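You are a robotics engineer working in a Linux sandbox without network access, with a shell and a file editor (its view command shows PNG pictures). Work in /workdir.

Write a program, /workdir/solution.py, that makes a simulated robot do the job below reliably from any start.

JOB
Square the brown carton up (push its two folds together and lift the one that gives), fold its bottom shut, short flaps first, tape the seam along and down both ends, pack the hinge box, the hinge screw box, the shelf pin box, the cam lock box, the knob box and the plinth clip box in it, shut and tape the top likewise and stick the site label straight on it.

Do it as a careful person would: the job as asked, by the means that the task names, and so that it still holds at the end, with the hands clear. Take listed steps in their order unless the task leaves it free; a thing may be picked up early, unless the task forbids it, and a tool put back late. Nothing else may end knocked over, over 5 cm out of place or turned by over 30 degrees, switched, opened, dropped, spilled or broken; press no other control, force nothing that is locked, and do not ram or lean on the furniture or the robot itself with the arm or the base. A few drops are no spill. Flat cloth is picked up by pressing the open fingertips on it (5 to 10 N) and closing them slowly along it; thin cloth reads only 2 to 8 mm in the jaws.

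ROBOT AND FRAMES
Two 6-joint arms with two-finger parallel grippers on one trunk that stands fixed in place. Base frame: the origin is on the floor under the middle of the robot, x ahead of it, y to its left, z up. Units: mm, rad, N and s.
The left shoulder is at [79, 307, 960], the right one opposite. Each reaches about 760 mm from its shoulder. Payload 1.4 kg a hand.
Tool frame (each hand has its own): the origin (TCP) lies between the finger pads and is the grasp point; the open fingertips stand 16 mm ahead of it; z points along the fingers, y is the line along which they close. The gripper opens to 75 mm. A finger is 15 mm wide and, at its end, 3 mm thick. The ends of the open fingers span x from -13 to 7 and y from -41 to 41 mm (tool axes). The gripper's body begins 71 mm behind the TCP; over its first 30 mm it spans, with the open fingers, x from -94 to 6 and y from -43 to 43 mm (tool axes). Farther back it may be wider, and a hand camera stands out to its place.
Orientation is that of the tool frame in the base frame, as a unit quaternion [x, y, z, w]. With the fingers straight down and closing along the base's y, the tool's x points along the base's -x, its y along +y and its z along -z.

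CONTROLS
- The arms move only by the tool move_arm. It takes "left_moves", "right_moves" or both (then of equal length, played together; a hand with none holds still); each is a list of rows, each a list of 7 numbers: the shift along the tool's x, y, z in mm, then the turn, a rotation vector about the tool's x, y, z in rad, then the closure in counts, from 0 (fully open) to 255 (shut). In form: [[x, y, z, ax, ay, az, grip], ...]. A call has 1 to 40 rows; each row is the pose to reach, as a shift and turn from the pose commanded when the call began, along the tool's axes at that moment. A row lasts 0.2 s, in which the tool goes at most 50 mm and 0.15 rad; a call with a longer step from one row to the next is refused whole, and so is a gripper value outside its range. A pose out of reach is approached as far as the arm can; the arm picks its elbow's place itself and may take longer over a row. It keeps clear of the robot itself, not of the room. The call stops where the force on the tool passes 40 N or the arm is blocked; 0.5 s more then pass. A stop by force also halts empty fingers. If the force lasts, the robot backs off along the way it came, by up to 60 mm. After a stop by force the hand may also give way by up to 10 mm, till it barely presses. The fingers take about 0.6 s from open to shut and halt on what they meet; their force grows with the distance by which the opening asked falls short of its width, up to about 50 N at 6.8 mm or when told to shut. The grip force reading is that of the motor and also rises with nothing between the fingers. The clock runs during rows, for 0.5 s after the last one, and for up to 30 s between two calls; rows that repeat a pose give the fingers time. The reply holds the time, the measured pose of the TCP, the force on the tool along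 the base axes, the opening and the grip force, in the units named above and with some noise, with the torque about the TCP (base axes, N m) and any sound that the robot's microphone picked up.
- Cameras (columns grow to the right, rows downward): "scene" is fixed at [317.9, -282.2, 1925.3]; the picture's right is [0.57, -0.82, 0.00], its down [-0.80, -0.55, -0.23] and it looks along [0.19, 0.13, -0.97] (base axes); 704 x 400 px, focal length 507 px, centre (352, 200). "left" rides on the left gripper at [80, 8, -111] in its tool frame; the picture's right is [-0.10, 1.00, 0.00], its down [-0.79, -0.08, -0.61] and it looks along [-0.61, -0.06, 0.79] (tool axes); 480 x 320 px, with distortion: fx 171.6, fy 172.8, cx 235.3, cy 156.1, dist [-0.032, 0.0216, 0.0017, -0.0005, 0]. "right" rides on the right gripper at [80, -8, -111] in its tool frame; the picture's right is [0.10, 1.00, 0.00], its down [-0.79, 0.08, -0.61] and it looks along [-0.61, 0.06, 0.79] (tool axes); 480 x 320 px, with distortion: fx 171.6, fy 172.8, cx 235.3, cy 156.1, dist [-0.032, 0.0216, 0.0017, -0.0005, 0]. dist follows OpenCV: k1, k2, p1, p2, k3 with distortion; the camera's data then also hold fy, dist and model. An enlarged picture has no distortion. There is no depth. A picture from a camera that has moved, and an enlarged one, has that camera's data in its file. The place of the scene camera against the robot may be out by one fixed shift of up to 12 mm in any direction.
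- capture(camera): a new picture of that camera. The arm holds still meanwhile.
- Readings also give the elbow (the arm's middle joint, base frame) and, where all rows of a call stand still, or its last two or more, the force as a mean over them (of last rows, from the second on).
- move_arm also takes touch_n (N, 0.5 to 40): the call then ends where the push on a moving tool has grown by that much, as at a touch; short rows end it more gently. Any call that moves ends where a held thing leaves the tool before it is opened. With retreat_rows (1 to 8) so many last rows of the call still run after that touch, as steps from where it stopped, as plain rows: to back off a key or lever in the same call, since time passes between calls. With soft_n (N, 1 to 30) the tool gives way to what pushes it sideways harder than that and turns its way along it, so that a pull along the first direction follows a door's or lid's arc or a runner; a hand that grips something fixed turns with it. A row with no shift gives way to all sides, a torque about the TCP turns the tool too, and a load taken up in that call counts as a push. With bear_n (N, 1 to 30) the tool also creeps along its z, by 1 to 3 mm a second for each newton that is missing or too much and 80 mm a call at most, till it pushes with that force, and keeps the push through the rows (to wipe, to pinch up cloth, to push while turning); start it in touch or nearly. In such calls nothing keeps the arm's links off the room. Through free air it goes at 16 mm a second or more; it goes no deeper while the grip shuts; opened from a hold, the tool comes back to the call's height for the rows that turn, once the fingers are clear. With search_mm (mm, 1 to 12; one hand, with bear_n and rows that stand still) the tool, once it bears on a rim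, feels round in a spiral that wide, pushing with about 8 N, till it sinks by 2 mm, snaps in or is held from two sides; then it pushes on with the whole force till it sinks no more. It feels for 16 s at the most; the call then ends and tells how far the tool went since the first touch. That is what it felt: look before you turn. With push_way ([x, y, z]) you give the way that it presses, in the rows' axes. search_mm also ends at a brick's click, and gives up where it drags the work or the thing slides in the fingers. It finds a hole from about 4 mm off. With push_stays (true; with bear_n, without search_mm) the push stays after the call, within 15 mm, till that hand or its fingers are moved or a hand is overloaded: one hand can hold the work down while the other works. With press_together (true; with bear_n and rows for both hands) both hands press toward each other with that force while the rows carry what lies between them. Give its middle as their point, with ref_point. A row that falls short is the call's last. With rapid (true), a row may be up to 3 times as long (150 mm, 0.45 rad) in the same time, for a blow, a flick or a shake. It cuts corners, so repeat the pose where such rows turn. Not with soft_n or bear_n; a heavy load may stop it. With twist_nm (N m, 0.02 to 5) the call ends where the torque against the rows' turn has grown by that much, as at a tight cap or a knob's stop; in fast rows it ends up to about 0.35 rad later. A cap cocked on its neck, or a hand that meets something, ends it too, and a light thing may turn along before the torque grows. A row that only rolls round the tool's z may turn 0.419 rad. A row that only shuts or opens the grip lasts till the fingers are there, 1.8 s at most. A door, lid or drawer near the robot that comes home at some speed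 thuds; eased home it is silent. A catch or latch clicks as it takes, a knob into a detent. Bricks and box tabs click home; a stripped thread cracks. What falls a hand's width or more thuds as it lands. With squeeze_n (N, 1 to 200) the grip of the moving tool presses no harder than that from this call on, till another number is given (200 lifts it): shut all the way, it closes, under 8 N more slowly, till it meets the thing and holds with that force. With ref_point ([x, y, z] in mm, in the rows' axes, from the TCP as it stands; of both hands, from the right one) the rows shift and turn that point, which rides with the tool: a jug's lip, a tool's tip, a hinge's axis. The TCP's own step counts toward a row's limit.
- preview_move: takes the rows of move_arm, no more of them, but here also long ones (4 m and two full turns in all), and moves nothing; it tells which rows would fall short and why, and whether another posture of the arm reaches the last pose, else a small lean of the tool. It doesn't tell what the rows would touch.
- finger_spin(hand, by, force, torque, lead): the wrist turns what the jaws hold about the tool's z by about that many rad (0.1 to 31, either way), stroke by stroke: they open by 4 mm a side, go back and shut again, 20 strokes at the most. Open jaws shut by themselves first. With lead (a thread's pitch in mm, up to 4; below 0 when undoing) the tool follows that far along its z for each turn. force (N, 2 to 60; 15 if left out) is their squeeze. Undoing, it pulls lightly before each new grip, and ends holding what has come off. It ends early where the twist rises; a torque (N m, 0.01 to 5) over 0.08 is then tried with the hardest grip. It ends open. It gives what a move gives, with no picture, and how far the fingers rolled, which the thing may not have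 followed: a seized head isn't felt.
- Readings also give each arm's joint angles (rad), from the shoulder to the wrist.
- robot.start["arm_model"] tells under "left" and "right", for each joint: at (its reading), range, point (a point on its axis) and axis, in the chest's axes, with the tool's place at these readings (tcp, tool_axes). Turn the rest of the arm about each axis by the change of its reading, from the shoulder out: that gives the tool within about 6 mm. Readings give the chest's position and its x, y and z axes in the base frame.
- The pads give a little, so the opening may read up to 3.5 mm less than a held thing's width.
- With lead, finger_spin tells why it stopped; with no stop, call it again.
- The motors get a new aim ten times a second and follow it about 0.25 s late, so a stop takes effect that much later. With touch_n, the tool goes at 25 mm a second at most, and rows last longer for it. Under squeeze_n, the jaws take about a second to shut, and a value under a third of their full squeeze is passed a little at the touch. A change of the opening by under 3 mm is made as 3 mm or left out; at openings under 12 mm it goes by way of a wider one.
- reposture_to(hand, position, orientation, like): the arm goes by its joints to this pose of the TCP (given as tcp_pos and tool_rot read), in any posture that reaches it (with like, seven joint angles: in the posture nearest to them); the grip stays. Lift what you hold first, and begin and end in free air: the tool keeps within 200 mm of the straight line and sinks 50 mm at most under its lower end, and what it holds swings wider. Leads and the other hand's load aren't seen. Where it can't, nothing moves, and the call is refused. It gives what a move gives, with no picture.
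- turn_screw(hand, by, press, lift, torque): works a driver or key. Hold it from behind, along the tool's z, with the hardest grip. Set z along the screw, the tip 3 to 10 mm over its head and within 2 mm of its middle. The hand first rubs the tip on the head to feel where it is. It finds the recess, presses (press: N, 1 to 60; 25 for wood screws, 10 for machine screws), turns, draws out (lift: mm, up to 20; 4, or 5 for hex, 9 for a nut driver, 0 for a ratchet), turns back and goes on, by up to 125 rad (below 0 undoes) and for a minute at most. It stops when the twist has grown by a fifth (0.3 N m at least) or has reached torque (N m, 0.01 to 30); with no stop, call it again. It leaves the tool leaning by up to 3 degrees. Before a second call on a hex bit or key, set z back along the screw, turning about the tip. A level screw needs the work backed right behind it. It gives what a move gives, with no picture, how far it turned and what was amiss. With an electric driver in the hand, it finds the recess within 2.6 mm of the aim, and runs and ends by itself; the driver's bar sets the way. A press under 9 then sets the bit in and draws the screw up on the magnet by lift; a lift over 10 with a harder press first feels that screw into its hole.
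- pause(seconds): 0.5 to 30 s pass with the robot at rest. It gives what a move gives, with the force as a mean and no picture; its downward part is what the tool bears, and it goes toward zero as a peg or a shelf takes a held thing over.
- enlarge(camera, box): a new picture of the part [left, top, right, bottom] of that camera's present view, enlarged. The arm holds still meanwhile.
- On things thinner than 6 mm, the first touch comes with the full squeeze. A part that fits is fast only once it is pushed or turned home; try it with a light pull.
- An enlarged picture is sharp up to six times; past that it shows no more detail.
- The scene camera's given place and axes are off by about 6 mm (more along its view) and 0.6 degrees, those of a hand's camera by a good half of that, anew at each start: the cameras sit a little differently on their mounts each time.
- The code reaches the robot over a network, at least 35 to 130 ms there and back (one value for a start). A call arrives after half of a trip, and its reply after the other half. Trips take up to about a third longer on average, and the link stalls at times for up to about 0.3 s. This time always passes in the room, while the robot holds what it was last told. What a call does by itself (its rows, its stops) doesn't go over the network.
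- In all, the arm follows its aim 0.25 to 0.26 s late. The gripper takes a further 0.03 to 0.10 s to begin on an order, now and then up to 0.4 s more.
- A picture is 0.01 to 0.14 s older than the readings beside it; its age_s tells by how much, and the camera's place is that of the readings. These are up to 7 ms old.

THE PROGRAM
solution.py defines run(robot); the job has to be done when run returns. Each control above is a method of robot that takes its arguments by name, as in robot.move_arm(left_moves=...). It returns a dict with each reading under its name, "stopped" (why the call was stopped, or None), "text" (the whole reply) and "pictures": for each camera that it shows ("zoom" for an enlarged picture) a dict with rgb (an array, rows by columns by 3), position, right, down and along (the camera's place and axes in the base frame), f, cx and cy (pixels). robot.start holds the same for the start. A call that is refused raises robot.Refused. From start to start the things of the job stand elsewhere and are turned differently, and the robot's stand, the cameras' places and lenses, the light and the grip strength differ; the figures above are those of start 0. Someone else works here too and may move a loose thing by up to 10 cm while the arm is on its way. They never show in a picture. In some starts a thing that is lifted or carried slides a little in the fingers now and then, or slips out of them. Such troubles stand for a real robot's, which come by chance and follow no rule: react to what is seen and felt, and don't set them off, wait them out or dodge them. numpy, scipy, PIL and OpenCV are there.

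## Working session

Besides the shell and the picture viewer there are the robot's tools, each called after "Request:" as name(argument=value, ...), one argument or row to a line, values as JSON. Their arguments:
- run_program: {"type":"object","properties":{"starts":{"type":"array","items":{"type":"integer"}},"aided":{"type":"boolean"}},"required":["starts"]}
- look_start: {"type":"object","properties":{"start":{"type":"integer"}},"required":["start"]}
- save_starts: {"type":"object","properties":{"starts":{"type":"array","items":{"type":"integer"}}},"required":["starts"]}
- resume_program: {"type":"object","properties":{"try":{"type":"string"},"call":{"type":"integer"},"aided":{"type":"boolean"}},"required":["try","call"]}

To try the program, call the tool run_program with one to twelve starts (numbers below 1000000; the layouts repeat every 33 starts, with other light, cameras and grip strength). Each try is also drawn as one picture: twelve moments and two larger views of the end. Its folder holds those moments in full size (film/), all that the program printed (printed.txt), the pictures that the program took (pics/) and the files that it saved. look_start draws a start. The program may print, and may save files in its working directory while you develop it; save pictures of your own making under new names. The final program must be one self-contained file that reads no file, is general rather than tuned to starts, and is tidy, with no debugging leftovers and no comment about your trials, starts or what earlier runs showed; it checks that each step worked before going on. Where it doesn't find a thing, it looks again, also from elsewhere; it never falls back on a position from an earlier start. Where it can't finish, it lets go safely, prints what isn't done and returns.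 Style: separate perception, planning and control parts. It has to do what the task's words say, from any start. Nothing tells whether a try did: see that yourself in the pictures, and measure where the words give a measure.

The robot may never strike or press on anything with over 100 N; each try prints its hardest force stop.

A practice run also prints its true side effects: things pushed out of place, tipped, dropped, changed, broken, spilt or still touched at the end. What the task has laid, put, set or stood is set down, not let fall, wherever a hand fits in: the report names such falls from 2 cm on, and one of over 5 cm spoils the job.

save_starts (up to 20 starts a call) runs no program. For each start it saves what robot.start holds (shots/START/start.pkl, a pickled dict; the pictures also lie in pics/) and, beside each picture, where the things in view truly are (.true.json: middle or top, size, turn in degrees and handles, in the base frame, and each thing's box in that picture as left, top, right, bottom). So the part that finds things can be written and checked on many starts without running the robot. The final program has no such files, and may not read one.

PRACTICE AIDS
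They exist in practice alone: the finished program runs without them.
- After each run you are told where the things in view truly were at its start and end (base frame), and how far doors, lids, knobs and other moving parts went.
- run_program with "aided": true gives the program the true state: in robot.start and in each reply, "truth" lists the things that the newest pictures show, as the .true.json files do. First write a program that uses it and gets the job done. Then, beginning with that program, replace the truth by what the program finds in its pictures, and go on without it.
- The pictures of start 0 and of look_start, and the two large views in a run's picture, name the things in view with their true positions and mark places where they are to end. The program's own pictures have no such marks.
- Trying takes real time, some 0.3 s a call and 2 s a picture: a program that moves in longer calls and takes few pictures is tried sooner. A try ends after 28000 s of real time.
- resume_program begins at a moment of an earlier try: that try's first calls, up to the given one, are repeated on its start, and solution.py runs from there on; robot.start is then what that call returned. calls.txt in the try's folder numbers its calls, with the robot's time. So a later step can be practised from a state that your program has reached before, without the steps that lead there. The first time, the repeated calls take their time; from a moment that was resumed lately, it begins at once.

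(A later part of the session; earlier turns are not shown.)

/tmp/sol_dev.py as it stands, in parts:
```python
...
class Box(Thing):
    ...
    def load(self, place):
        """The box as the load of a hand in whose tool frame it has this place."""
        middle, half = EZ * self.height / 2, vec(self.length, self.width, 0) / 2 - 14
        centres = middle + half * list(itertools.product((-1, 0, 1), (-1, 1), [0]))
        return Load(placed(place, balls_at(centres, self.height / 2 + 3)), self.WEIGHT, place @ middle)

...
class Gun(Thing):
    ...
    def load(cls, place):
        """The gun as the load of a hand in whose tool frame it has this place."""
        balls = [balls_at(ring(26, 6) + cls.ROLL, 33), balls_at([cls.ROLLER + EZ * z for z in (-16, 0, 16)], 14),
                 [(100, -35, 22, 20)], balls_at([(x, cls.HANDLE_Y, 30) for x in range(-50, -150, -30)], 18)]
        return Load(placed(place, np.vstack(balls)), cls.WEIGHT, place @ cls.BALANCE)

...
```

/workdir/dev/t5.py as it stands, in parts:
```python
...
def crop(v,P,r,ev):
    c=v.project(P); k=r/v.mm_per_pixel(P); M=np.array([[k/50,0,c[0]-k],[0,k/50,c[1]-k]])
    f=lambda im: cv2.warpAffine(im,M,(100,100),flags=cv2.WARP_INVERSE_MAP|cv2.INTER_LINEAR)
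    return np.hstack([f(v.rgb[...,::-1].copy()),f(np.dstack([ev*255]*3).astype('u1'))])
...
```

View /tmp/ends0.png

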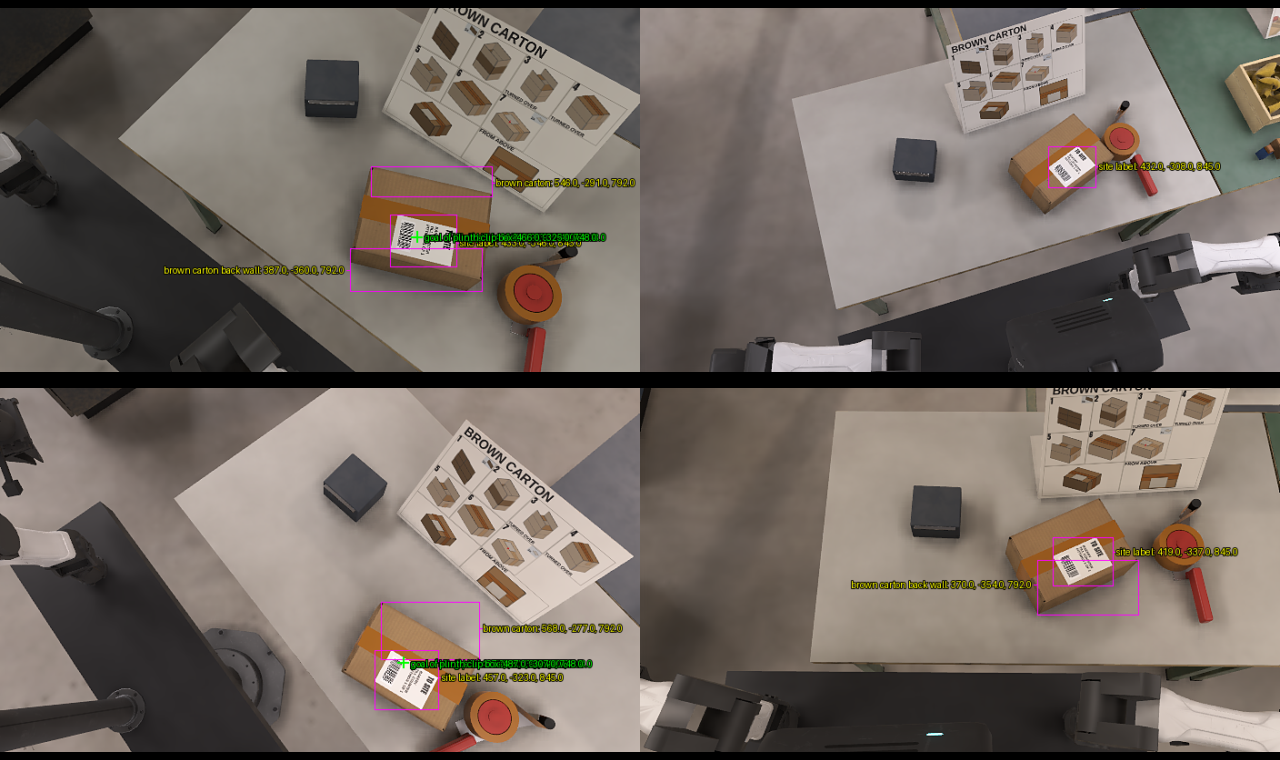

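View /tmp/ends1.png

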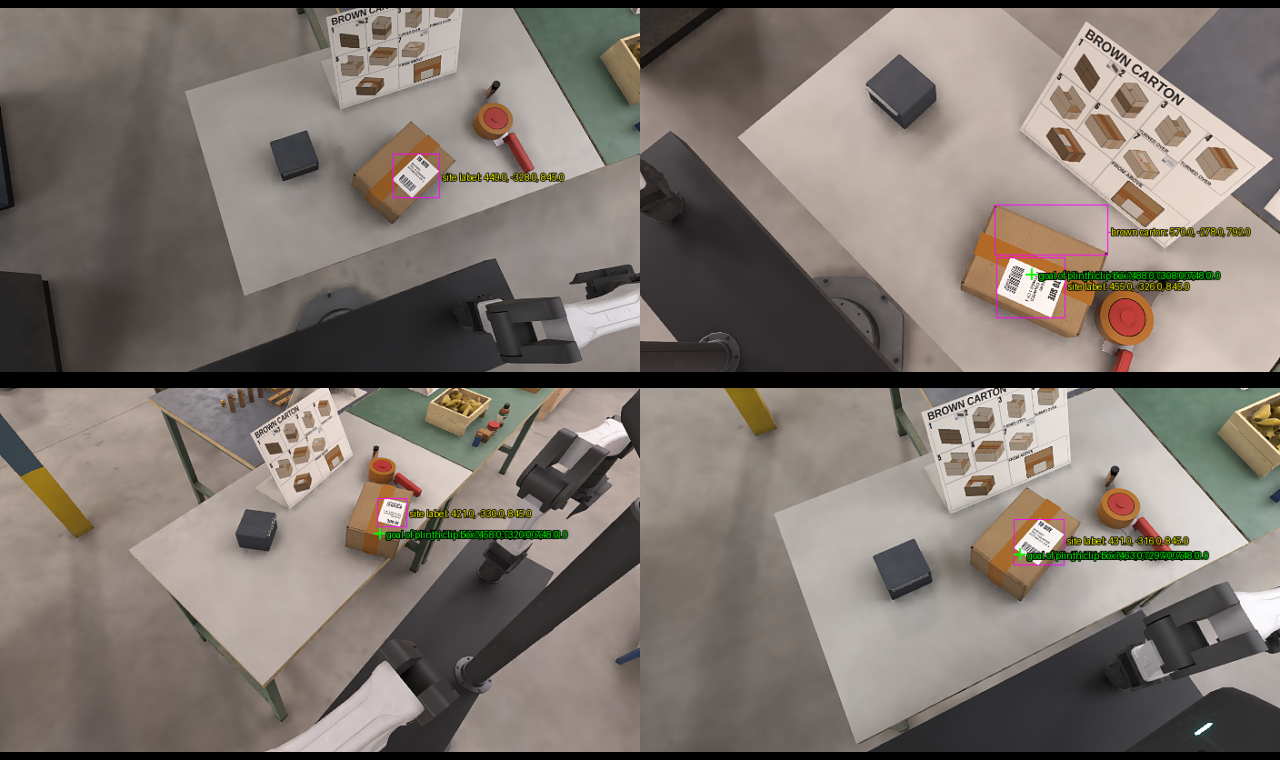

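View /tmp/m.png

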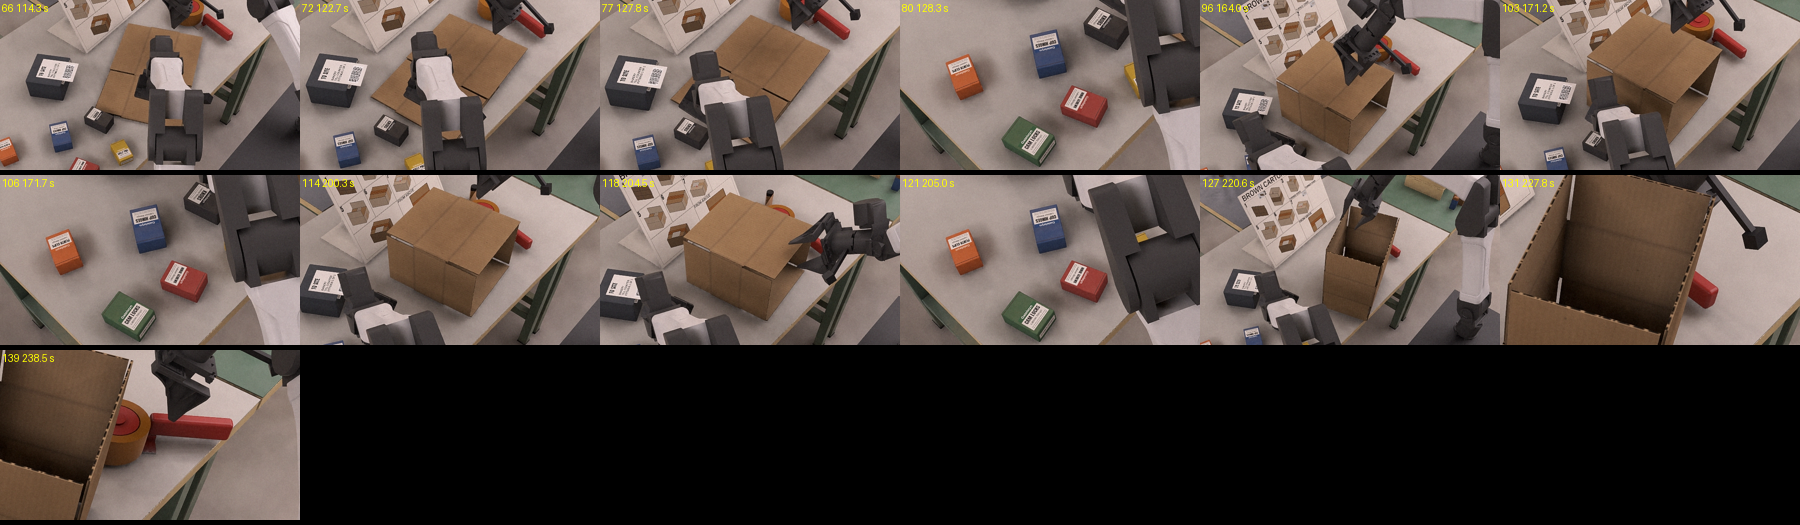

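Request:
run_program(
  starts=[212,213,214,215,216,217,218,219],
)

```text
start 212: the program ran to its end; ended at 970 s after 597 calls; force stops 0; side effects: none; picture: runs/152_start212/film.png
truly, at the start (base frame, mm): brown carton middle [543.0, -229.0, 742.0], turned -100.0 degrees; hinge box middle [550.0, 87.0, 758.0], turned 39.0 degrees; brown carton inside top [499.0, -221.0, 828.0], turned -100.0 degrees; hinge screw box middle [407.0, -43.0, 756.0], turned -27.0 degrees; shelf pin box middle [427.0, 45.0, 754.0], turned -85.0 degrees; cam lock box middle [732.0, 103.0, 757.0], turned -158.0 degrees; knob box middle [546.0, -20.0, 759.0], turned 63.0 degrees; plinth clip box middle [458.0, 199.0, 757.0], turned -160.0 degrees; site label middle [691.0, -26.0, 815.0], turned -105.0 degrees; brown carton front bottom flap middle [451.0, -212.0, 742.0], turned to 0.0 degrees (shut 90.0, open 0.0); brown carton left bottom flap middle [461.0, -178.0, 749.0], turned to 0.0 degrees (shut 90.0, open 0.0); brown carton back bottom flap middle [420.0, -379.0, 752.0], turned to 0.0 degrees (shut 90.0, open 0.0); brown carton left wall middle [550.0, -195.0, 749.0], turned to 2.0 degrees (shut 90.0, open 0.0); brown carton back wall middle [512.0, -396.0, 752.0], turned to 178.0 degrees (shut 90.0, open 0.0); brown carton left top flap middle [638.0, -211.0, 749.0], turned to 0.0 degrees (shut 90.0, open 0.0); brown carton front top flap middle [636.0, -246.0, 742.0], turned to 0.0 degrees (shut 90.0, open 0.0)
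truly, at the end (base frame, mm): brown carton middle [571.0, -298.0, 792.0], turned -69.0 degrees; hinge box middle [476.0, -417.0, 765.0], turned 29.0 degrees; hinge screw box middle [567.0, -382.0, 763.0], turned -158.0 degrees; shelf pin box middle [459.0, -337.0, 757.0], turned -159.0 degrees; knob box middle [510.0, -320.0, 764.0], turned 22.0 degrees; plinth clip box middle [459.0, -345.0, 794.0], turned -158.0 degrees; site label middle [457.0, -349.0, 845.0], turned -159.0 degrees
truly, parts that move: brown carton front bottom flap turns from 90 (shut) to 0 (open) degrees: 0 at the start, -1.6 to 90.3 on the way, 90 at the end; brown carton left bottom flap turns from 90 (shut) to 0 (open) degrees: 0 at the start, 0 to 164.4 on the way, 89.7 at the end; brown carton back bottom flap turns from 90 (shut) to 0 (open) degrees: 0 at the start, -3.4 to 90.3 on the way, 90 at the end; brown carton left wall turns from 90 (shut) to 0 (open) degrees: 2 at the start, 2 to 135 on the way, 89.5 at the end; brown carton back wall turns from 90 (shut) to 0 (open) degrees: 178 at the start, 45 to 178 on the way, 90.5 at the end; brown carton left top flap turns from 90 (shut) to 0 (open) degrees: 0 at the start, -1.3 to 162.9 on the way, 89.9 at the end; brown carton front top flap turns from 90 (shut) to 0 (open) degrees: 0 at the start, -1.9 to 90.3 on the way, 90.2 at the end; brown carton back top flap turns from 90 (shut) to 0 (open) degrees: 0 at the start, -1 to 90.3 on the way, 90.2 at the end
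The carton is packed, taped and labelled.

start 213: the program ran to its end; ended at 963 s after 605 calls; force stops 0; side effects: none; picture: runs/152_start213/film.png
truly, at the start (base frame, mm): brown carton middle [445.0, -120.0, 742.0], turned -90.0 degrees; hinge box middle [309.0, 264.0, 758.0], turned 123.0 degrees; brown carton inside top [400.0, -120.0, 828.0], turned -90.0 degrees; hinge screw box middle [440.0, 311.0, 756.0], turned 75.0 degrees; shelf pin box middle [317.0, 40.0, 754.0], turned -16.0 degrees; cam lock box middle [345.0, 163.0, 757.0], turned -34.0 degrees; knob box middle [442.0, 141.0, 759.0], turned -92.0 degrees; plinth clip box middle [455.0, 44.0, 757.0], turned -126.0 degrees; site label middle [565.0, 125.0, 815.0], turned -90.0 degrees; brown carton left bottom flap middle [355.0, -85.0, 749.0], turned to 0.0 degrees (shut 90.0, open 0.0); brown carton front bottom flap middle [351.0, -120.0, 742.0], turned to 0.0 degrees (shut 90.0, open 0.0); brown carton left wall middle [445.0, -85.0, 749.0], turned to 2.0 degrees (shut 90.0, open 0.0); brown carton back bottom flap middle [351.0, -290.0, 752.0], turned to 0.0 degrees (shut 90.0, open 0.0); brown carton back wall middle [445.0, -290.0, 752.0], turned to 178.0 degrees (shut 90.0, open 0.0); brown carton left top flap middle [535.0, -85.0, 749.0], turned to 0.0 degrees (shut 90.0, open 0.0); brown carton front top flap middle [539.0, -120.0, 742.0], turned to 0.0 degrees (shut 90.0, open 0.0)
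truly, at the end (base frame, mm): brown carton middle [584.0, -256.0, 792.0], turned -67.0 degrees; hinge box middle [503.0, -365.0, 765.0], turned 22.0 degrees; brown carton inside top [504.0, -290.0, 748.0], turned -67.0 degrees; hinge screw box middle [567.0, -351.0, 763.0], turned 22.0 degrees; shelf pin box middle [474.0, -298.0, 757.0], turned -156.0 degrees; cam lock box middle [529.0, -279.0, 762.0], turned -156.0 degrees; knob box middle [476.0, -311.0, 798.0], turned -158.0 degrees; plinth clip box middle [534.0, -290.0, 796.0], turned -157.0 degrees; site label middle [471.0, -309.0, 845.0], turned -157.0 degrees
truly, parts that move: brown carton left bottom flap turns from 90 (shut) to 0 (open) degrees: 0 at the start, 0 to 164.1 on the way, 89.7 at the end; brown carton front bottom flap turns from 90 (shut) to 0 (open) degrees: 0 at the start, -2.2 to 90.3 on the way, 90 at the end; brown carton left wall turns from 90 (shut) to 0 (open) degrees: 2 at the start, 2 to 135 on the way, 89.6 at the end; brown carton back bottom flap turns from 90 (shut) to 0 (open) degrees: 0 at the start, -3.2 to 90.3 on the way, 90 at the end; brown carton back wall turns from 90 (shut) to 0 (open) degrees: 178 at the start, 45 to 178 on the way, 90.4 at the end; brown carton left top flap turns from 90 (shut) to 0 (open) degrees: 0 at the start, -1.5 to 163.5 on the way, 89.9 at the end; brown carton front top flap turns from 90 (shut) to 0 (open) degrees: 0 at the start, -1.9 to 90.3 on the way, 90.2 at the end; brown carton back top flap turns from 90 (shut) to 0 (open) degrees: 0 at the start, -0.9 to 90.3 on the way, 90.2 at the end
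The carton is packed, taped and labelled.

start 214: the program ran to its end; ended at 935 s after 596 calls; force stops 0; side effects: none; picture: runs/152_start214/film.png
truly, at the start (base frame, mm): brown carton middle [506.0, -263.0, 742.0], turned -71.0 degrees; hinge box middle [368.0, 70.0, 758.0], turned -89.0 degrees; brown carton inside top [464.0, -277.0, 828.0], turned -71.0 degrees; hinge screw box middle [667.0, 41.0, 756.0], turned -113.0 degrees; shelf pin box middle [409.0, 185.0, 754.0], turned 67.0 degrees; cam lock box middle [520.0, 141.0, 757.0], turned -74.0 degrees; knob box middle [460.0, -74.0, 759.0], turned 67.0 degrees; plinth clip box middle [342.0, -32.0, 757.0], turned -31.0 degrees; site label middle [672.0, -73.0, 815.0], turned -95.0 degrees; brown carton left bottom flap middle [409.0, -258.0, 749.0], turned to 0.0 degrees (shut 90.0, open 0.0); brown carton front bottom flap middle [417.0, -293.0, 742.0], turned to 0.0 degrees (shut 90.0, open 0.0); brown carton left wall middle [495.0, -229.0, 749.0], turned to 2.0 degrees (shut 90.0, open 0.0); brown carton left top flap middle [580.0, -201.0, 749.0], turned to 0.0 degrees (shut 90.0, open 0.0); brown carton front top flap middle [595.0, -233.0, 742.0], turned to 0.0 degrees (shut 90.0, open 0.0); brown carton back bottom flap middle [471.0, -454.0, 752.0], turned to 0.0 degrees (shut 90.0, open 0.0); brown carton back wall middle [560.0, -424.0, 752.0], turned to 178.0 degrees (shut 90.0, open 0.0)
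truly, at the end (base frame, mm): brown carton middle [548.0, -307.0, 792.0], turned -71.0 degrees; hinge box middle [461.0, -412.0, 765.0], turned -161.0 degrees; shelf pin box middle [438.0, -342.0, 757.0], turned 21.0 degrees; cam lock box middle [492.0, -321.0, 762.0], turned -160.0 degrees; knob box middle [436.0, -354.0, 798.0], turned 19.0 degrees; plinth clip box middle [498.0, -340.0, 797.0], turned -160.0 degrees; site label middle [432.0, -355.0, 845.0], turned -161.0 degrees; brown carton back wall middle [385.0, -365.0, 792.0], turned to 90.6 degrees (shut 90.0, open 0.0)
truly, parts that move: brown carton left bottom flap turns from 90 (shut) to 0 (open) degrees: 0 at the start, 0 to 162.8 on the way, 89.7 at the end; brown carton front bottom flap turns from 90 (shut) to 0 (open) degrees: 0 at the start, -1.7 to 90.3 on the way, 90 at the end; brown carton left wall turns from 90 (shut) to 0 (open) degrees: 2 at the start, 2 to 135 on the way, 89.4 at the end; brown carton left top flap turns from 90 (shut) to 0 (open) degrees: 0 at the start, -1.4 to 163.3 on the way, 89.9 at the end; brown carton front top flap turns from 90 (shut) to 0 (open) degrees: 0 at the start, -2.5 to 90.3 on the way, 90.2 at the end; brown carton back bottom flap turns from 90 (shut) to 0 (open) degrees: 0 at the start, -6 to 90.3 on the way, 90 at the end; brown carton back wall turns from 90 (shut) to 0 (open) degrees: 178 at the start, 45 to 178 on the way, 90.6 at the end; brown carton back top flap turns from 90 (shut) to 0 (open) degrees: 0 at the start, -0.4 to 90.3 on the way, 90.2 at the end
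The carton is packed, taped and labelled.

start 215: the program ran to its end; ended at 936 s after 579 calls; force stops 0; side effects: none; picture: runs/152_start215/film.png
truly, at the start (base frame, mm): brown carton middle [467.0, -259.0, 742.0], turned -98.0 degrees; hinge box middle [295.0, 4.0, 758.0], turned -2.0 degrees; brown carton inside top [423.0, -253.0, 828.0], turned -98.0 degrees; hinge screw box middle [313.0, 170.0, 756.0], turned -57.0 degrees; shelf pin box middle [395.0, -95.0, 754.0], turned 96.0 degrees; cam lock box middle [392.0, 70.0, 757.0], turned -88.0 degrees; knob box middle [392.0, -9.0, 759.0], turned -92.0 degrees; plinth clip box middle [408.0, 165.0, 757.0], turned -151.0 degrees; site label middle [515.0, -25.0, 815.0], turned -90.0 degrees; brown carton left bottom flap middle [383.0, -212.0, 749.0], turned to 0.0 degrees (shut 90.0, open 0.0); brown carton front bottom flap middle [374.0, -246.0, 742.0], turned to 0.0 degrees (shut 90.0, open 0.0); brown carton left wall middle [472.0, -224.0, 749.0], turned to 2.0 degrees (shut 90.0, open 0.0); brown carton back bottom flap middle [351.0, -415.0, 752.0], turned to 0.0 degrees (shut 90.0, open 0.0); brown carton back wall middle [444.0, -427.0, 752.0], turned to 178.0 degrees (shut 90.0, open 0.0); brown carton left top flap middle [561.0, -237.0, 749.0], turned to 0.0 degrees (shut 90.0, open 0.0); brown carton front top flap middle [560.0, -272.0, 742.0], turned to 0.0 degrees (shut 90.0, open 0.0)
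truly, at the end (base frame, mm): brown carton middle [523.0, -281.0, 792.0], turned -66.0 degrees; hinge box middle [443.0, -391.0, 765.0], turned -157.0 degrees; hinge screw box middle [506.0, -374.0, 763.0], turned -156.0 degrees; shelf pin box middle [401.0, -331.0, 759.0], turned 26.0 degrees; cam lock box middle [471.0, -303.0, 762.0], turned -152.0 degrees; knob box middle [416.0, -338.0, 799.0], turned -157.0 degrees; plinth clip box middle [476.0, -321.0, 797.0], turned -154.0 degrees; site label middle [411.0, -337.0, 845.0], turned -156.0 degrees; brown carton back wall middle [365.0, -353.0, 792.0], turned to 90.5 degrees (shut 90.0, open 0.0)
truly, parts that move: brown carton left bottom flap turns from 90 (shut) to 0 (open) degrees: 0 at the start, 0 to 163.3 on the way, 89.7 at the end; brown carton front bottom flap turns from 90 (shut) to 0 (open) degrees: 0 at the start, -1.7 to 90.3 on the way, 90 at the end; brown carton left wall turns from 90 (shut) to 0 (open) degrees: 2 at the start, 2 to 135 on the way, 89.5 at the end; brown carton back bottom flap turns from 90 (shut) to 0 (open) degrees: 0 at the start, -4.7 to 90.3 on the way, 90 at the end; brown carton back wall turns from 90 (shut) to 0 (open) degrees: 178 at the start, 45 to 178 on the way, 90.5 at the end; brown carton left top flap turns from 90 (shut) to 0 (open) degrees: 0 at the start, -1.5 to 160.9 on the way, 89.9 at the end; brown carton front top flap turns from 90 (shut) to 0 (open) degrees: 0 at the start, -1.8 to 90.3 on the way, 90.2 at the end; brown carton back top flap turns from 90 (shut) to 0 (open) degrees: 0 at the start, -0.5 to 90.3 on the way, 90.2 at the end
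The carton is packed, taped and labelled.

start 216: the program ran to its end; ended at 979 s after 615 calls; force stops 0; side effects: none; picture: runs/152_start216/film.png
truly, at the start (base frame, mm): brown carton middle [341.0, -184.0, 742.0], turned -97.0 degrees; hinge box middle [475.0, 243.0, 758.0], turned 13.0 degrees; brown carton inside top [297.0, -179.0, 828.0], turned -97.0 degrees; hinge screw box middle [308.0, 283.0, 756.0], turned -134.0 degrees; shelf pin box middle [281.0, 28.0, 754.0], turned -76.0 degrees; cam lock box middle [323.0, 178.0, 757.0], turned -85.0 degrees; knob box middle [421.0, 137.0, 759.0], turned -129.0 degrees; plinth clip box middle [428.0, -1.0, 757.0], turned 60.0 degrees; site label middle [550.0, 93.0, 815.0], turned -85.0 degrees; brown carton left wall middle [346.0, -149.0, 749.0], turned to 2.0 degrees (shut 90.0, open 0.0); brown carton left top flap middle [435.0, -161.0, 749.0], turned to 0.0 degrees (shut 90.0, open 0.0); brown carton front top flap middle [435.0, -196.0, 742.0], turned to 0.0 degrees (shut 90.0, open 0.0); brown carton left bottom flap middle [257.0, -138.0, 749.0], turned to 0.0 degrees (shut 90.0, open 0.0); brown carton front bottom flap middle [248.0, -172.0, 742.0], turned to 0.0 degrees (shut 90.0, open 0.0); brown carton back wall middle [320.0, -353.0, 752.0], turned to 178.0 degrees (shut 90.0, open 0.0); brown carton back top flap middle [413.0, -365.0, 752.0], turned to 0.0 degrees (shut 90.0, open 0.0)
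truly, at the end (base frame, mm): brown carton middle [551.0, -297.0, 792.0], turned -66.0 degrees; hinge box middle [472.0, -407.0, 765.0], turned 22.0 degrees; brown carton inside top [472.0, -333.0, 748.0], turned -66.0 degrees; hinge screw box middle [537.0, -389.0, 763.0], turned -158.0 degrees; shelf pin box middle [444.0, -340.0, 759.0], turned -154.0 degrees; cam lock box middle [498.0, -318.0, 762.0], turned -153.0 degrees; knob box middle [447.0, -353.0, 799.0], turned -161.0 degrees; plinth clip box middle [507.0, -337.0, 797.0], turned 26.0 degrees; site label middle [440.0, -351.0, 845.0], turned -156.0 degrees; brown carton back wall middle [392.0, -367.0, 792.0], turned to 89.6 degrees (shut 90.0, open 0.0)
truly, parts that move: brown carton left wall turns from 90 (shut) to 0 (open) degrees: 2 at the start, 2 to 135 on the way, 90.4 at the end; brown carton left top flap turns from 90 (shut) to 0 (open) degrees: 0 at the start, -1.5 to 161.2 on the way, 90 at the end; brown carton front top flap turns from 90 (shut) to 0 (open) degrees: 0 at the start, -1.6 to 90.3 on the way, 90.2 at the end; brown carton left bottom flap turns from 90 (shut) to 0 (open) degrees: 0 at the start, 0 to 163 on the way, 89.7 at the end; brown carton front bottom flap turns from 90 (shut) to 0 (open) degrees: 0 at the start, -3 to 90.3 on the way, 90 at the end; brown carton back wall turns from 90 (shut) to 0 (open) degrees: 178 at the start, 45 to 178 on the way, 89.6 at the end; brown carton back top flap turns from 90 (shut) to 0 (open) degrees: 0 at the start, -1 to 90.3 on the way, 90.2 at the end; brown carton right bottom flap turns from 90 (shut) to 0 (open) degrees: -0 at the start, -0 to 166.4 on the way, 89.7 at the end
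Trying again, since the cam lock box is not where it was.
The carton is packed, taped and labelled.

start 217: the program ran to its end; ended at 952 s after 599 calls; force stops 0; side effects: none; picture: runs/152_start217/film.png
truly, at the start (base frame, mm): brown carton middle [471.0, -203.0, 742.0], turned -70.0 degrees; hinge box middle [372.0, 243.0, 758.0], turned 164.0 degrees; brown carton inside top [429.0, -218.0, 828.0], turned -70.0 degrees; hinge screw box middle [403.0, 86.0, 756.0], turned -88.0 degrees; shelf pin box middle [334.0, -41.0, 754.0], turned -96.0 degrees; cam lock box middle [506.0, 233.0, 757.0], turned -103.0 degrees; knob box middle [551.0, 89.0, 759.0], turned -97.0 degrees; plinth clip box middle [519.0, -8.0, 757.0], turned 110.0 degrees; site label middle [662.0, 26.0, 815.0], turned -67.0 degrees; brown carton left bottom flap middle [375.0, -201.0, 749.0], turned to 0.0 degrees (shut 90.0, open 0.0); brown carton front bottom flap middle [383.0, -235.0, 742.0], turned to 0.0 degrees (shut 90.0, open 0.0); brown carton left wall middle [459.0, -170.0, 749.0], turned to 2.0 degrees (shut 90.0, open 0.0); brown carton left top flap middle [543.0, -139.0, 749.0], turned to 0.0 degrees (shut 90.0, open 0.0); brown carton front top flap middle [559.0, -170.0, 742.0], turned to 0.0 degrees (shut 90.0, open 0.0); brown carton back bottom flap middle [442.0, -395.0, 752.0], turned to 0.0 degrees (shut 90.0, open 0.0); brown carton back wall middle [530.0, -362.0, 752.0], turned to 178.0 degrees (shut 90.0, open 0.0)
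truly, at the end (base frame, mm): brown carton middle [562.0, -271.0, 792.0], turned -67.0 degrees; hinge box middle [482.0, -383.0, 765.0], turned 21.0 degrees; brown carton inside top [482.0, -305.0, 748.0], turned -67.0 degrees; hinge screw box middle [545.0, -366.0, 763.0], turned -158.0 degrees; shelf pin box middle [455.0, -314.0, 757.0], turned -157.0 degrees; cam lock box middle [508.0, -295.0, 762.0], turned -156.0 degrees; knob box middle [458.0, -326.0, 798.0], turned -159.0 degrees; plinth clip box middle [518.0, -312.0, 797.0], turned 24.0 degrees; site label middle [451.0, -326.0, 845.0], turned -157.0 degrees
truly, parts that move: brown carton left bottom flap turns from 90 (shut) to 0 (open) degrees: 0 at the start, 0 to 164.1 on the way, 89.7 at the end; brown carton front bottom flap turns from 90 (shut) to 0 (open) degrees: 0 at the start, -1.5 to 90.3 on the way, 90 at the end; brown carton left wall turns from 90 (shut) to 0 (open) degrees: 2 at the start, 2 to 135 on the way, 89.5 at the end; brown carton left top flap turns from 90 (shut) to 0 (open) degrees: 0 at the start, -1.2 to 162.1 on the way, 90 at the end; brown carton front top flap turns from 90 (shut) to 0 (open) degrees: 0 at the start, -1.8 to 90.3 on the way, 90.2 at the end; brown carton back bottom flap turns from 90 (shut) to 0 (open) degrees: 0 at the start, -3.9 to 90.3 on the way, 90 at the end; brown carton back wall turns from 90 (shut) to 0 (open) degrees: 178 at the start, 45 to 178 on the way, 90.5 at the end; brown carton back top flap turns from 90 (shut) to 0 (open) degrees: 0 at the start, -0.5 to 90.3 on the way, 90.2 at the end
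Trying again, since the fingers did not close on the shelf pin box as they should.
The carton is packed, taped and labelled.

start 218: the program ran to its end; ended at 933 s after 574 calls; force stops 0; side effects: none; picture: runs/152_start218/film.png
truly, at the start (base frame, mm): hinge box middle [386.0, 227.0, 758.0], turned -98.0 degrees; brown carton inside top [492.0, -140.0, 828.0], turned -103.0 degrees; hinge screw box middle [390.0, 141.0, 756.0], turned -104.0 degrees; shelf pin box middle [401.0, 41.0, 754.0], turned -81.0 degrees; cam lock box middle [555.0, 269.0, 757.0], turned -76.0 degrees; knob box middle [511.0, 143.0, 759.0], turned -107.0 degrees; plinth clip box middle [525.0, 29.0, 757.0], turned -92.0 degrees; site label middle [629.0, 104.0, 815.0], turned -66.0 degrees; brown carton back bottom flap middle [406.0, -295.0, 752.0], turned to 0.0 degrees (shut 90.0, open 0.0); brown carton front bottom flap middle [444.0, -129.0, 742.0], turned to 0.0 degrees (shut 90.0, open 0.0); brown carton left bottom flap middle [455.0, -96.0, 749.0], turned to 0.0 degrees (shut 90.0, open 0.0); brown carton right bottom flap middle [403.0, -330.0, 745.0], turned to -0.0 degrees (shut 90.0, open 0.0); brown carton back wall middle [498.0, -315.0, 752.0], turned to 178.0 degrees (shut 90.0, open 0.0); brown carton left wall middle [543.0, -115.0, 749.0], turned to 2.0 degrees (shut 90.0, open 0.0); brown carton back top flap middle [590.0, -336.0, 752.0], turned to 0.0 degrees (shut 90.0, open 0.0); brown carton front top flap middle [627.0, -170.0, 742.0], turned to 0.0 degrees (shut 90.0, open 0.0)
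truly, at the end (base frame, mm): brown carton middle [563.0, -309.0, 792.0], turned -67.0 degrees; hinge box middle [483.0, -422.0, 765.0], turned -158.0 degrees; brown carton inside top [483.0, -343.0, 748.0], turned -67.0 degrees; hinge screw box middle [545.0, -402.0, 763.0], turned -157.0 degrees; shelf pin box middle [454.0, -351.0, 757.0], turned -156.0 degrees; cam lock box middle [507.0, -332.0, 762.0], turned -155.0 degrees; knob box middle [455.0, -363.0, 797.0], turned -158.0 degrees; plinth clip box middle [515.0, -350.0, 797.0], turned -155.0 degrees; site label middle [454.0, -364.0, 845.0], turned -157.0 degrees
truly, parts that move: brown carton back bottom flap turns from 90 (shut) to 0 (open) degrees: 0 at the start, -4.8 to 90.3 on the way, 90 at the end; brown carton front bottom flap turns from 90 (shut) to 0 (open) degrees: 0 at the start, -1.6 to 90.3 on the way, 90 at the end; brown carton left bottom flap turns from 90 (shut) to 0 (open) degrees: 0 at the start, 0 to 165.7 on the way, 89.7 at the end; brown carton right bottom flap turns from 90 (shut) to 0 (open) degrees: -0 at the start, -0 to 166.8 on the way, 89.7 at the end; brown carton back wall turns from 90 (shut) to 0 (open) degrees: 178 at the start, 45 to 178 on the way, 90.5 at the end; brown carton left wall turns from 90 (shut) to 0 (open) degrees: 2 at the start, 2 to 135 on the way, 89.5 at the end; brown carton back top flap turns from 90 (shut) to 0 (open) degrees: 0 at the start, -1.2 to 90.3 on the way, 90.2 at the end; brown carton front top flap turns from 90 (shut) to 0 (open) degrees: 0 at the start, -1.6 to 90.3 on the way, 90.2 at the end
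The carton is packed, taped and labelled.

start 219: the program ran to its end; ended at 955 s after 570 calls; force stops 0; side effects: none; picture: runs/152_start219/film.png
truly, at the start (base frame, mm): brown carton middle [495.0, -220.0, 742.0], turned -90.0 degrees; hinge box middle [382.0, 120.0, 758.0], turned -88.0 degrees; brown carton inside top [450.0, -220.0, 828.0], turned -90.0 degrees; hinge screw box middle [349.0, 50.0, 756.0], turned 98.0 degrees; shelf pin box middle [365.0, 194.0, 754.0], turned 104.0 degrees; cam lock box middle [580.0, 141.0, 757.0], turned 11.0 degrees; knob box middle [484.0, 156.0, 759.0], turned 102.0 degrees; plinth clip box middle [487.0, 46.0, 757.0], turned 69.0 degrees; site label middle [615.0, 25.0, 815.0], turned -90.0 degrees; brown carton left bottom flap middle [405.0, -185.0, 749.0], turned to 0.0 degrees (shut 90.0, open 0.0); brown carton front bottom flap middle [401.0, -220.0, 742.0], turned to 0.0 degrees (shut 90.0, open 0.0); brown carton left wall middle [495.0, -185.0, 749.0], turned to 2.0 degrees (shut 90.0, open 0.0); brown carton back bottom flap middle [401.0, -390.0, 752.0], turned to 0.0 degrees (shut 90.0, open 0.0); brown carton back wall middle [495.0, -390.0, 752.0], turned to 178.0 degrees (shut 90.0, open 0.0); brown carton left top flap middle [585.0, -185.0, 749.0], turned to 0.0 degrees (shut 90.0, open 0.0); brown carton front top flap middle [589.0, -220.0, 742.0], turned to 0.0 degrees (shut 90.0, open 0.0)
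truly, at the end (base frame, mm): brown carton middle [544.0, -261.0, 792.0], turned -66.0 degrees; hinge box middle [465.0, -374.0, 765.0], turned -156.0 degrees; brown carton inside top [465.0, -297.0, 748.0], turned -66.0 degrees; hinge screw box middle [526.0, -351.0, 763.0], turned 25.0 degrees; shelf pin box middle [435.0, -301.0, 759.0], turned 28.0 degrees; cam lock box middle [489.0, -281.0, 762.0], turned 25.0 degrees; knob box middle [433.0, -317.0, 799.0], turned 24.0 degrees; plinth clip box middle [494.0, -297.0, 797.0], turned 25.0 degrees; site label middle [434.0, -319.0, 845.0], turned -156.0 degrees
truly, parts that move: brown carton left bottom flap turns from 90 (shut) to 0 (open) degrees: 0 at the start, 0 to 164.2 on the way, 89.7 at the end; brown carton front bottom flap turns from 90 (shut) to 0 (open) degrees: 0 at the start, -2.8 to 90.3 on the way, 90 at the end; brown carton left wall turns from 90 (shut) to 0 (open) degrees: 2 at the start, 2 to 135 on the way, 89.4 at the end; brown carton back bottom flap turns from 90 (shut) to 0 (open) degrees: 0 at the start, -2.7 to 90.3 on the way, 90 at the end; brown carton back wall turns from 90 (shut) to 0 (open) degrees: 178 at the start, 45 to 178 on the way, 90.6 at the end; brown carton left top flap turns from 90 (shut) to 0 (open) degrees: 0 at the start, -1.4 to 163.7 on the way, 89.9 at the end; brown carton front top flap turns from 90 (shut) to 0 (open) degrees: 0 at the start, -1.8 to 90.3 on the way, 90.2 at the end; brown carton back top flap turns from 90 (shut) to 0 (open) degrees: 0 at the start, -0.6 to 90.3 on the way, 90.2 at the end
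The carton is packed, taped and labelled.
```

Request:
run_program(
  starts=[220],
)

```text
start 220: the program ran to its end; ended at 953 s after 617 calls; force stops 0; side effects: none; picture: runs/153_start220/film.png
truly, at the start (base frame, mm): brown carton middle [445.0, -220.0, 742.0], turned -90.0 degrees; hinge box middle [341.0, 190.0, 758.0], turned -101.0 degrees; brown carton inside top [400.0, -220.0, 828.0], turned -90.0 degrees; hinge screw box middle [332.0, 41.0, 756.0], turned -92.0 degrees; shelf pin box middle [332.0, -38.0, 754.0], turned -89.0 degrees; cam lock box middle [442.0, 120.0, 757.0], turned -88.0 degrees; knob box middle [447.0, 22.0, 759.0], turned -115.0 degrees; plinth clip box middle [476.0, 203.0, 757.0], turned -145.0 degrees; site label middle [565.0, 25.0, 815.0], turned -90.0 degrees; brown carton left bottom flap middle [355.0, -185.0, 749.0], turned to 0.0 degrees (shut 90.0, open 0.0); brown carton front bottom flap middle [351.0, -220.0, 742.0], turned to 0.0 degrees (shut 90.0, open 0.0); brown carton left wall middle [445.0, -185.0, 749.0], turned to 2.0 degrees (shut 90.0, open 0.0); brown carton left top flap middle [535.0, -185.0, 749.0], turned to 0.0 degrees (shut 90.0, open 0.0); brown carton front top flap middle [539.0, -220.0, 742.0], turned to 0.0 degrees (shut 90.0, open 0.0); brown carton back bottom flap middle [351.0, -390.0, 752.0], turned to 0.0 degrees (shut 90.0, open 0.0); brown carton back wall middle [445.0, -390.0, 752.0], turned to 178.0 degrees (shut 90.0, open 0.0)
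truly, at the end (base frame, mm): brown carton middle [578.0, -295.0, 792.0], turned -68.0 degrees; hinge box middle [494.0, -402.0, 765.0], turned 23.0 degrees; brown carton inside top [498.0, -328.0, 748.0], turned -68.0 degrees; hinge screw box middle [558.0, -387.0, 763.0], turned -157.0 degrees; shelf pin box middle [471.0, -333.0, 759.0], turned -157.0 degrees; cam lock box middle [526.0, -316.0, 762.0], turned -157.0 degrees; knob box middle [468.0, -351.0, 799.0], turned 22.0 degrees; plinth clip box middle [529.0, -332.0, 797.0], turned -158.0 degrees; site label middle [465.0, -348.0, 845.0], turned -158.0 degrees
truly, parts that move: brown carton left bottom flap turns from 90 (shut) to 0 (open) degrees: 0 at the start, 0 to 164.3 on the way, 89.7 at the end; brown carton front bottom flap turns from 90 (shut) to 0 (open) degrees: 0 at the start, -1.2 to 90.3 on the way, 90 at the end; brown carton left wall turns from 90 (shut) to 0 (open) degrees: 2 at the start, 2 to 135 on the way, 89.4 at the end; brown carton left top flap turns from 90 (shut) to 0 (open) degrees: 0 at the start, -1.4 to 161.4 on the way, 89.9 at the end; brown carton front top flap turns from 90 (shut) to 0 (open) degrees: 0 at the start, -2.5 to 90.3 on the way, 90.2 at the end; brown carton back bottom flap turns from 90 (shut) to 0 (open) degrees: 0 at the start, -4.1 to 90.3 on the way, 90 at the end; brown carton back wall turns from 90 (shut) to 0 (open) degrees: 178 at the start, 45 to 178 on the way, 90.6 at the end; brown carton back top flap turns from 90 (shut) to 0 (open) degrees: 0 at the start, -0.6 to 90.3 on the way, 90.2 at the end
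Trying again, since stopped in row 7 (right hand): the held thing left the tool; the commanded pose is now the measured one.
Trying again, since stopped in row 6 (right hand): the held thing left the tool; the commanded pose is now the measured one.
The carton is packed, taped and labelled.
```

```bash
cd /workdir; python3 - <<'E'
import glob,json
from PIL import Image, ImageDraw
ds=sorted(glob.glob('runs/152_start*'))+glob.glob('runs/153_start*')
m=Image.new('RGB',(1590,945))
for k,d in enumerate(ds):
    im=Image.open(d+'/film.png').convert('RGB').crop((0,610,640,990)).resize((530,315)); ImageDraw.Draw(im).text((4,10),d[-3:],fill='white'); m.paste(im,(k%3*530,k//3*315))
m.save('/tmp/ends0.png')
m=Image.new('RGB',(1800,600))
for r,run in enumerate(('151_start205','152_start212','152_start214')):
    L=[l.split() for l in open(f'runs/{run}/calls.txt') if 'enlarge' in l]
    pics=sorted(glob.glob(f'runs/{run}/pics/*_zoom.png'),key=lambda f:int(f.split('/')[-1].split('_')[0]))
    sel=[]
    for l,f in zip(L,pics):
        j=json.load(open(f[:-4]+'.json')); p=j['position']
        if 470<float(l[1])<720 and -430<p[1]<-130 and 1000<p[2]<1200 and p[0]>380 and j['along'][2]<-0.5: sel.append((l,f))
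    for k,(l,f) in enumerate(sel[-6:]):
        im=Image.open(f).convert('RGB'); im.thumbnail((300,200)); ImageDraw.Draw(im).text((2,2),run[-3:]+' '+l[1],fill='yellow'); m.paste(im,(k*300,r*200))
m.save('/tmp/m.png')
E
```

```text
(no output)
```

View /tmp/ends0.png

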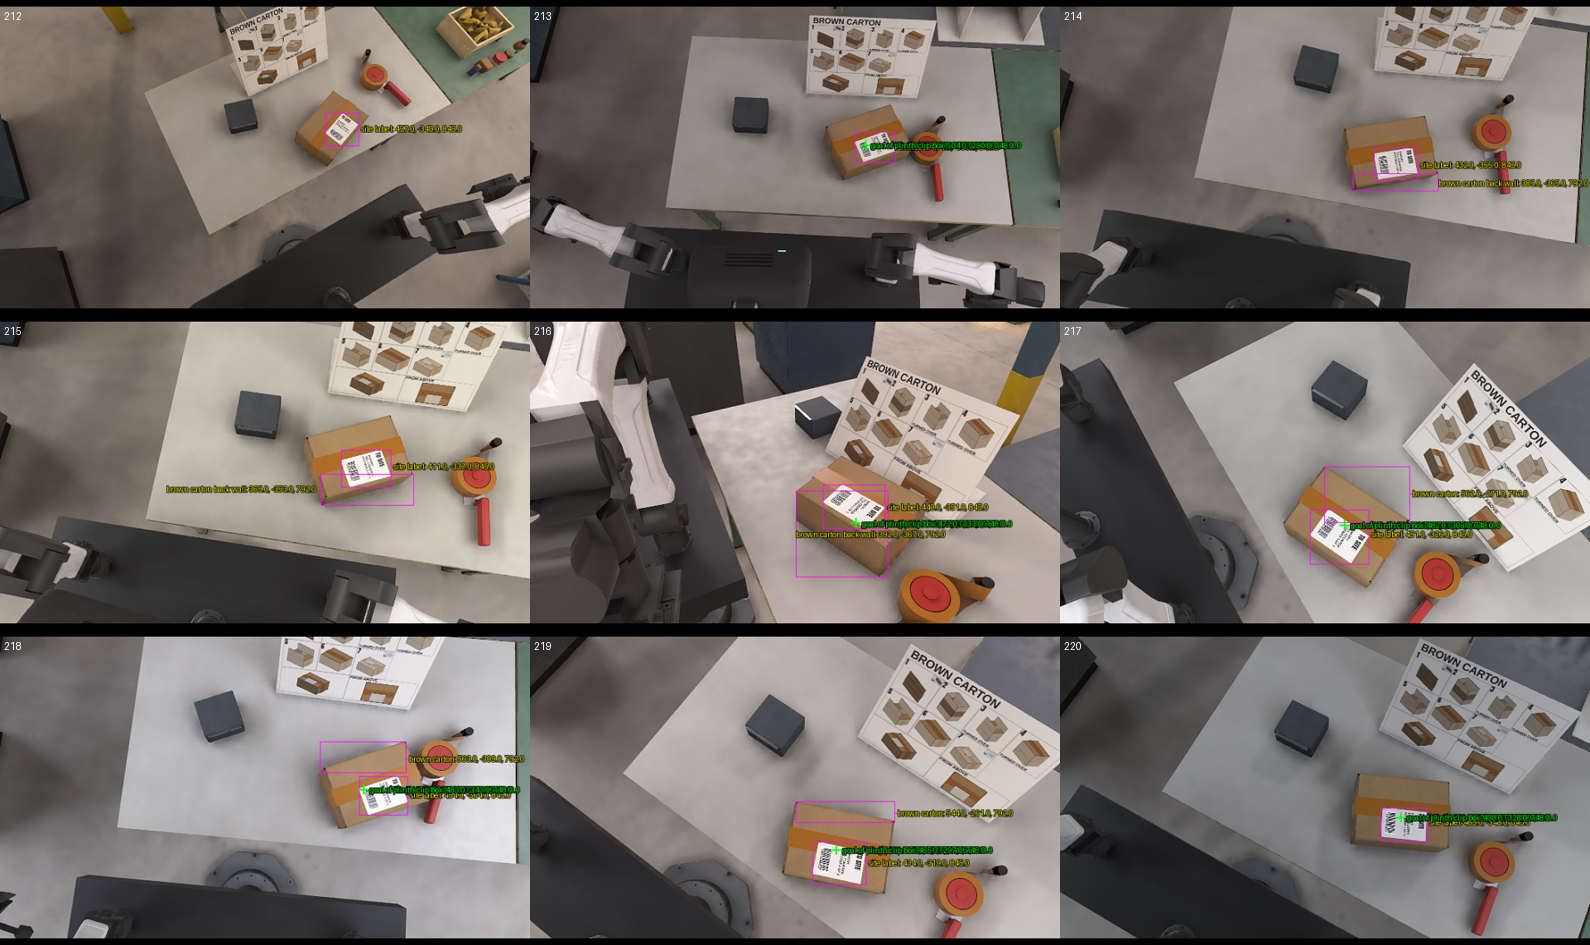

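View /tmp/m.png

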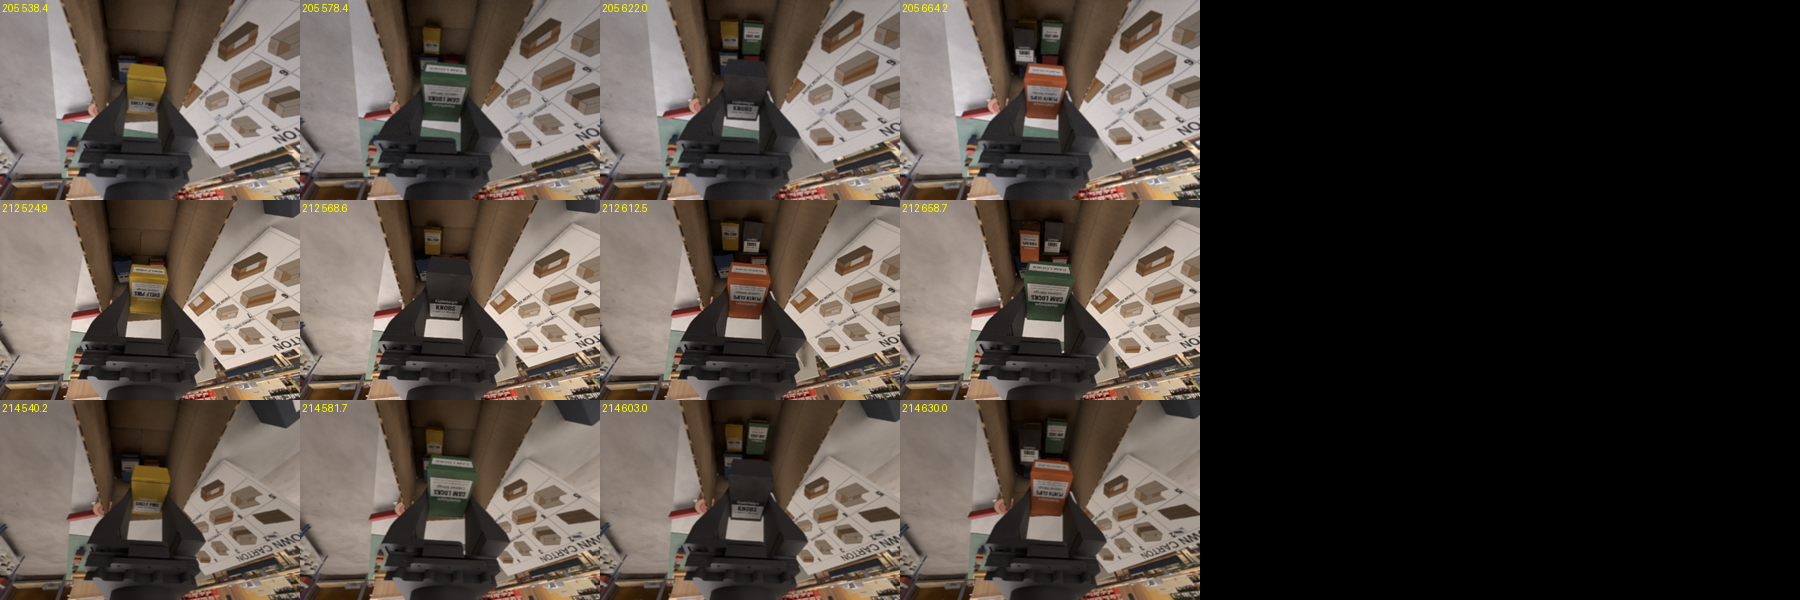

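```bash
cd /workdir; for d in runs/149_* runs/15[0-3]_*; do cmp -s $d/solution.py solution.py || echo DIFF $d; done; ls -d runs/149_* runs/15[0-3]_* | wc -l
P="runs/149_*/printed.txt runs/15[0-3]_*/printed.txt"
for k in "left the tool" "did not close" "not where it was" "passed its limit" "packed, taped" "Stopped" "Not done"; do echo "$k: $(cat $P | grep -c "$k") in $(grep -l "$k" $P | wc -l)"; done
cat $P | grep -vE "left the tool|did not close|not where it was|passed its limit|packed, taped" | sort | uniq -c
grep -nE "# dev|[^.]log\(|peek\(|truth|[^_a-z]open\(|pickle|imwrite|imread" solution.py; grep -niE "trial run|earlier run|start [0-9]|practice" solution.py; sed -n 1,30p solution.py
```

```text
33
left the tool: 15 in 10
did not close: 4 in 4
not where it was: 3 in 3
passed its limit: 1 in 1
packed, taped: 33 in 33
Stopped: 0 in 0
Not done: 0 in 0
"""Squares up a flat carton, folds and tapes its bottom, packs six boxes, tapes the top and labels it.

Perception fits the outlines of known shapes to the pictures and calibrates arms and cameras on them.
Planning suits each manoeuvre to the arms' reach and the room on the table, and finds free ways.
Control plays the manoeuvres, checks each by sight, feel or sound, and repeats what did not work.
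"""

import collections
import contextlib
import copy
import functools
import itertools
import math
import re

import cv2
import numpy as np
from scipy import ndimage, spatial
from scipy.spatial.transform import Rotation

# ======================================================================================
# Geometry (mm, rad)
# ======================================================================================

EX, EY, EZ = np.eye(3)
SIDES = ("left", "right")
DEG = math.pi / 180
OPEN, SHUT = 75.0, 0.0
TIP, TIP_CORNER, NO_FORCE = np.array([(0, 0, 16), (7, 0, 16), (0, 0, 0)], float)
```

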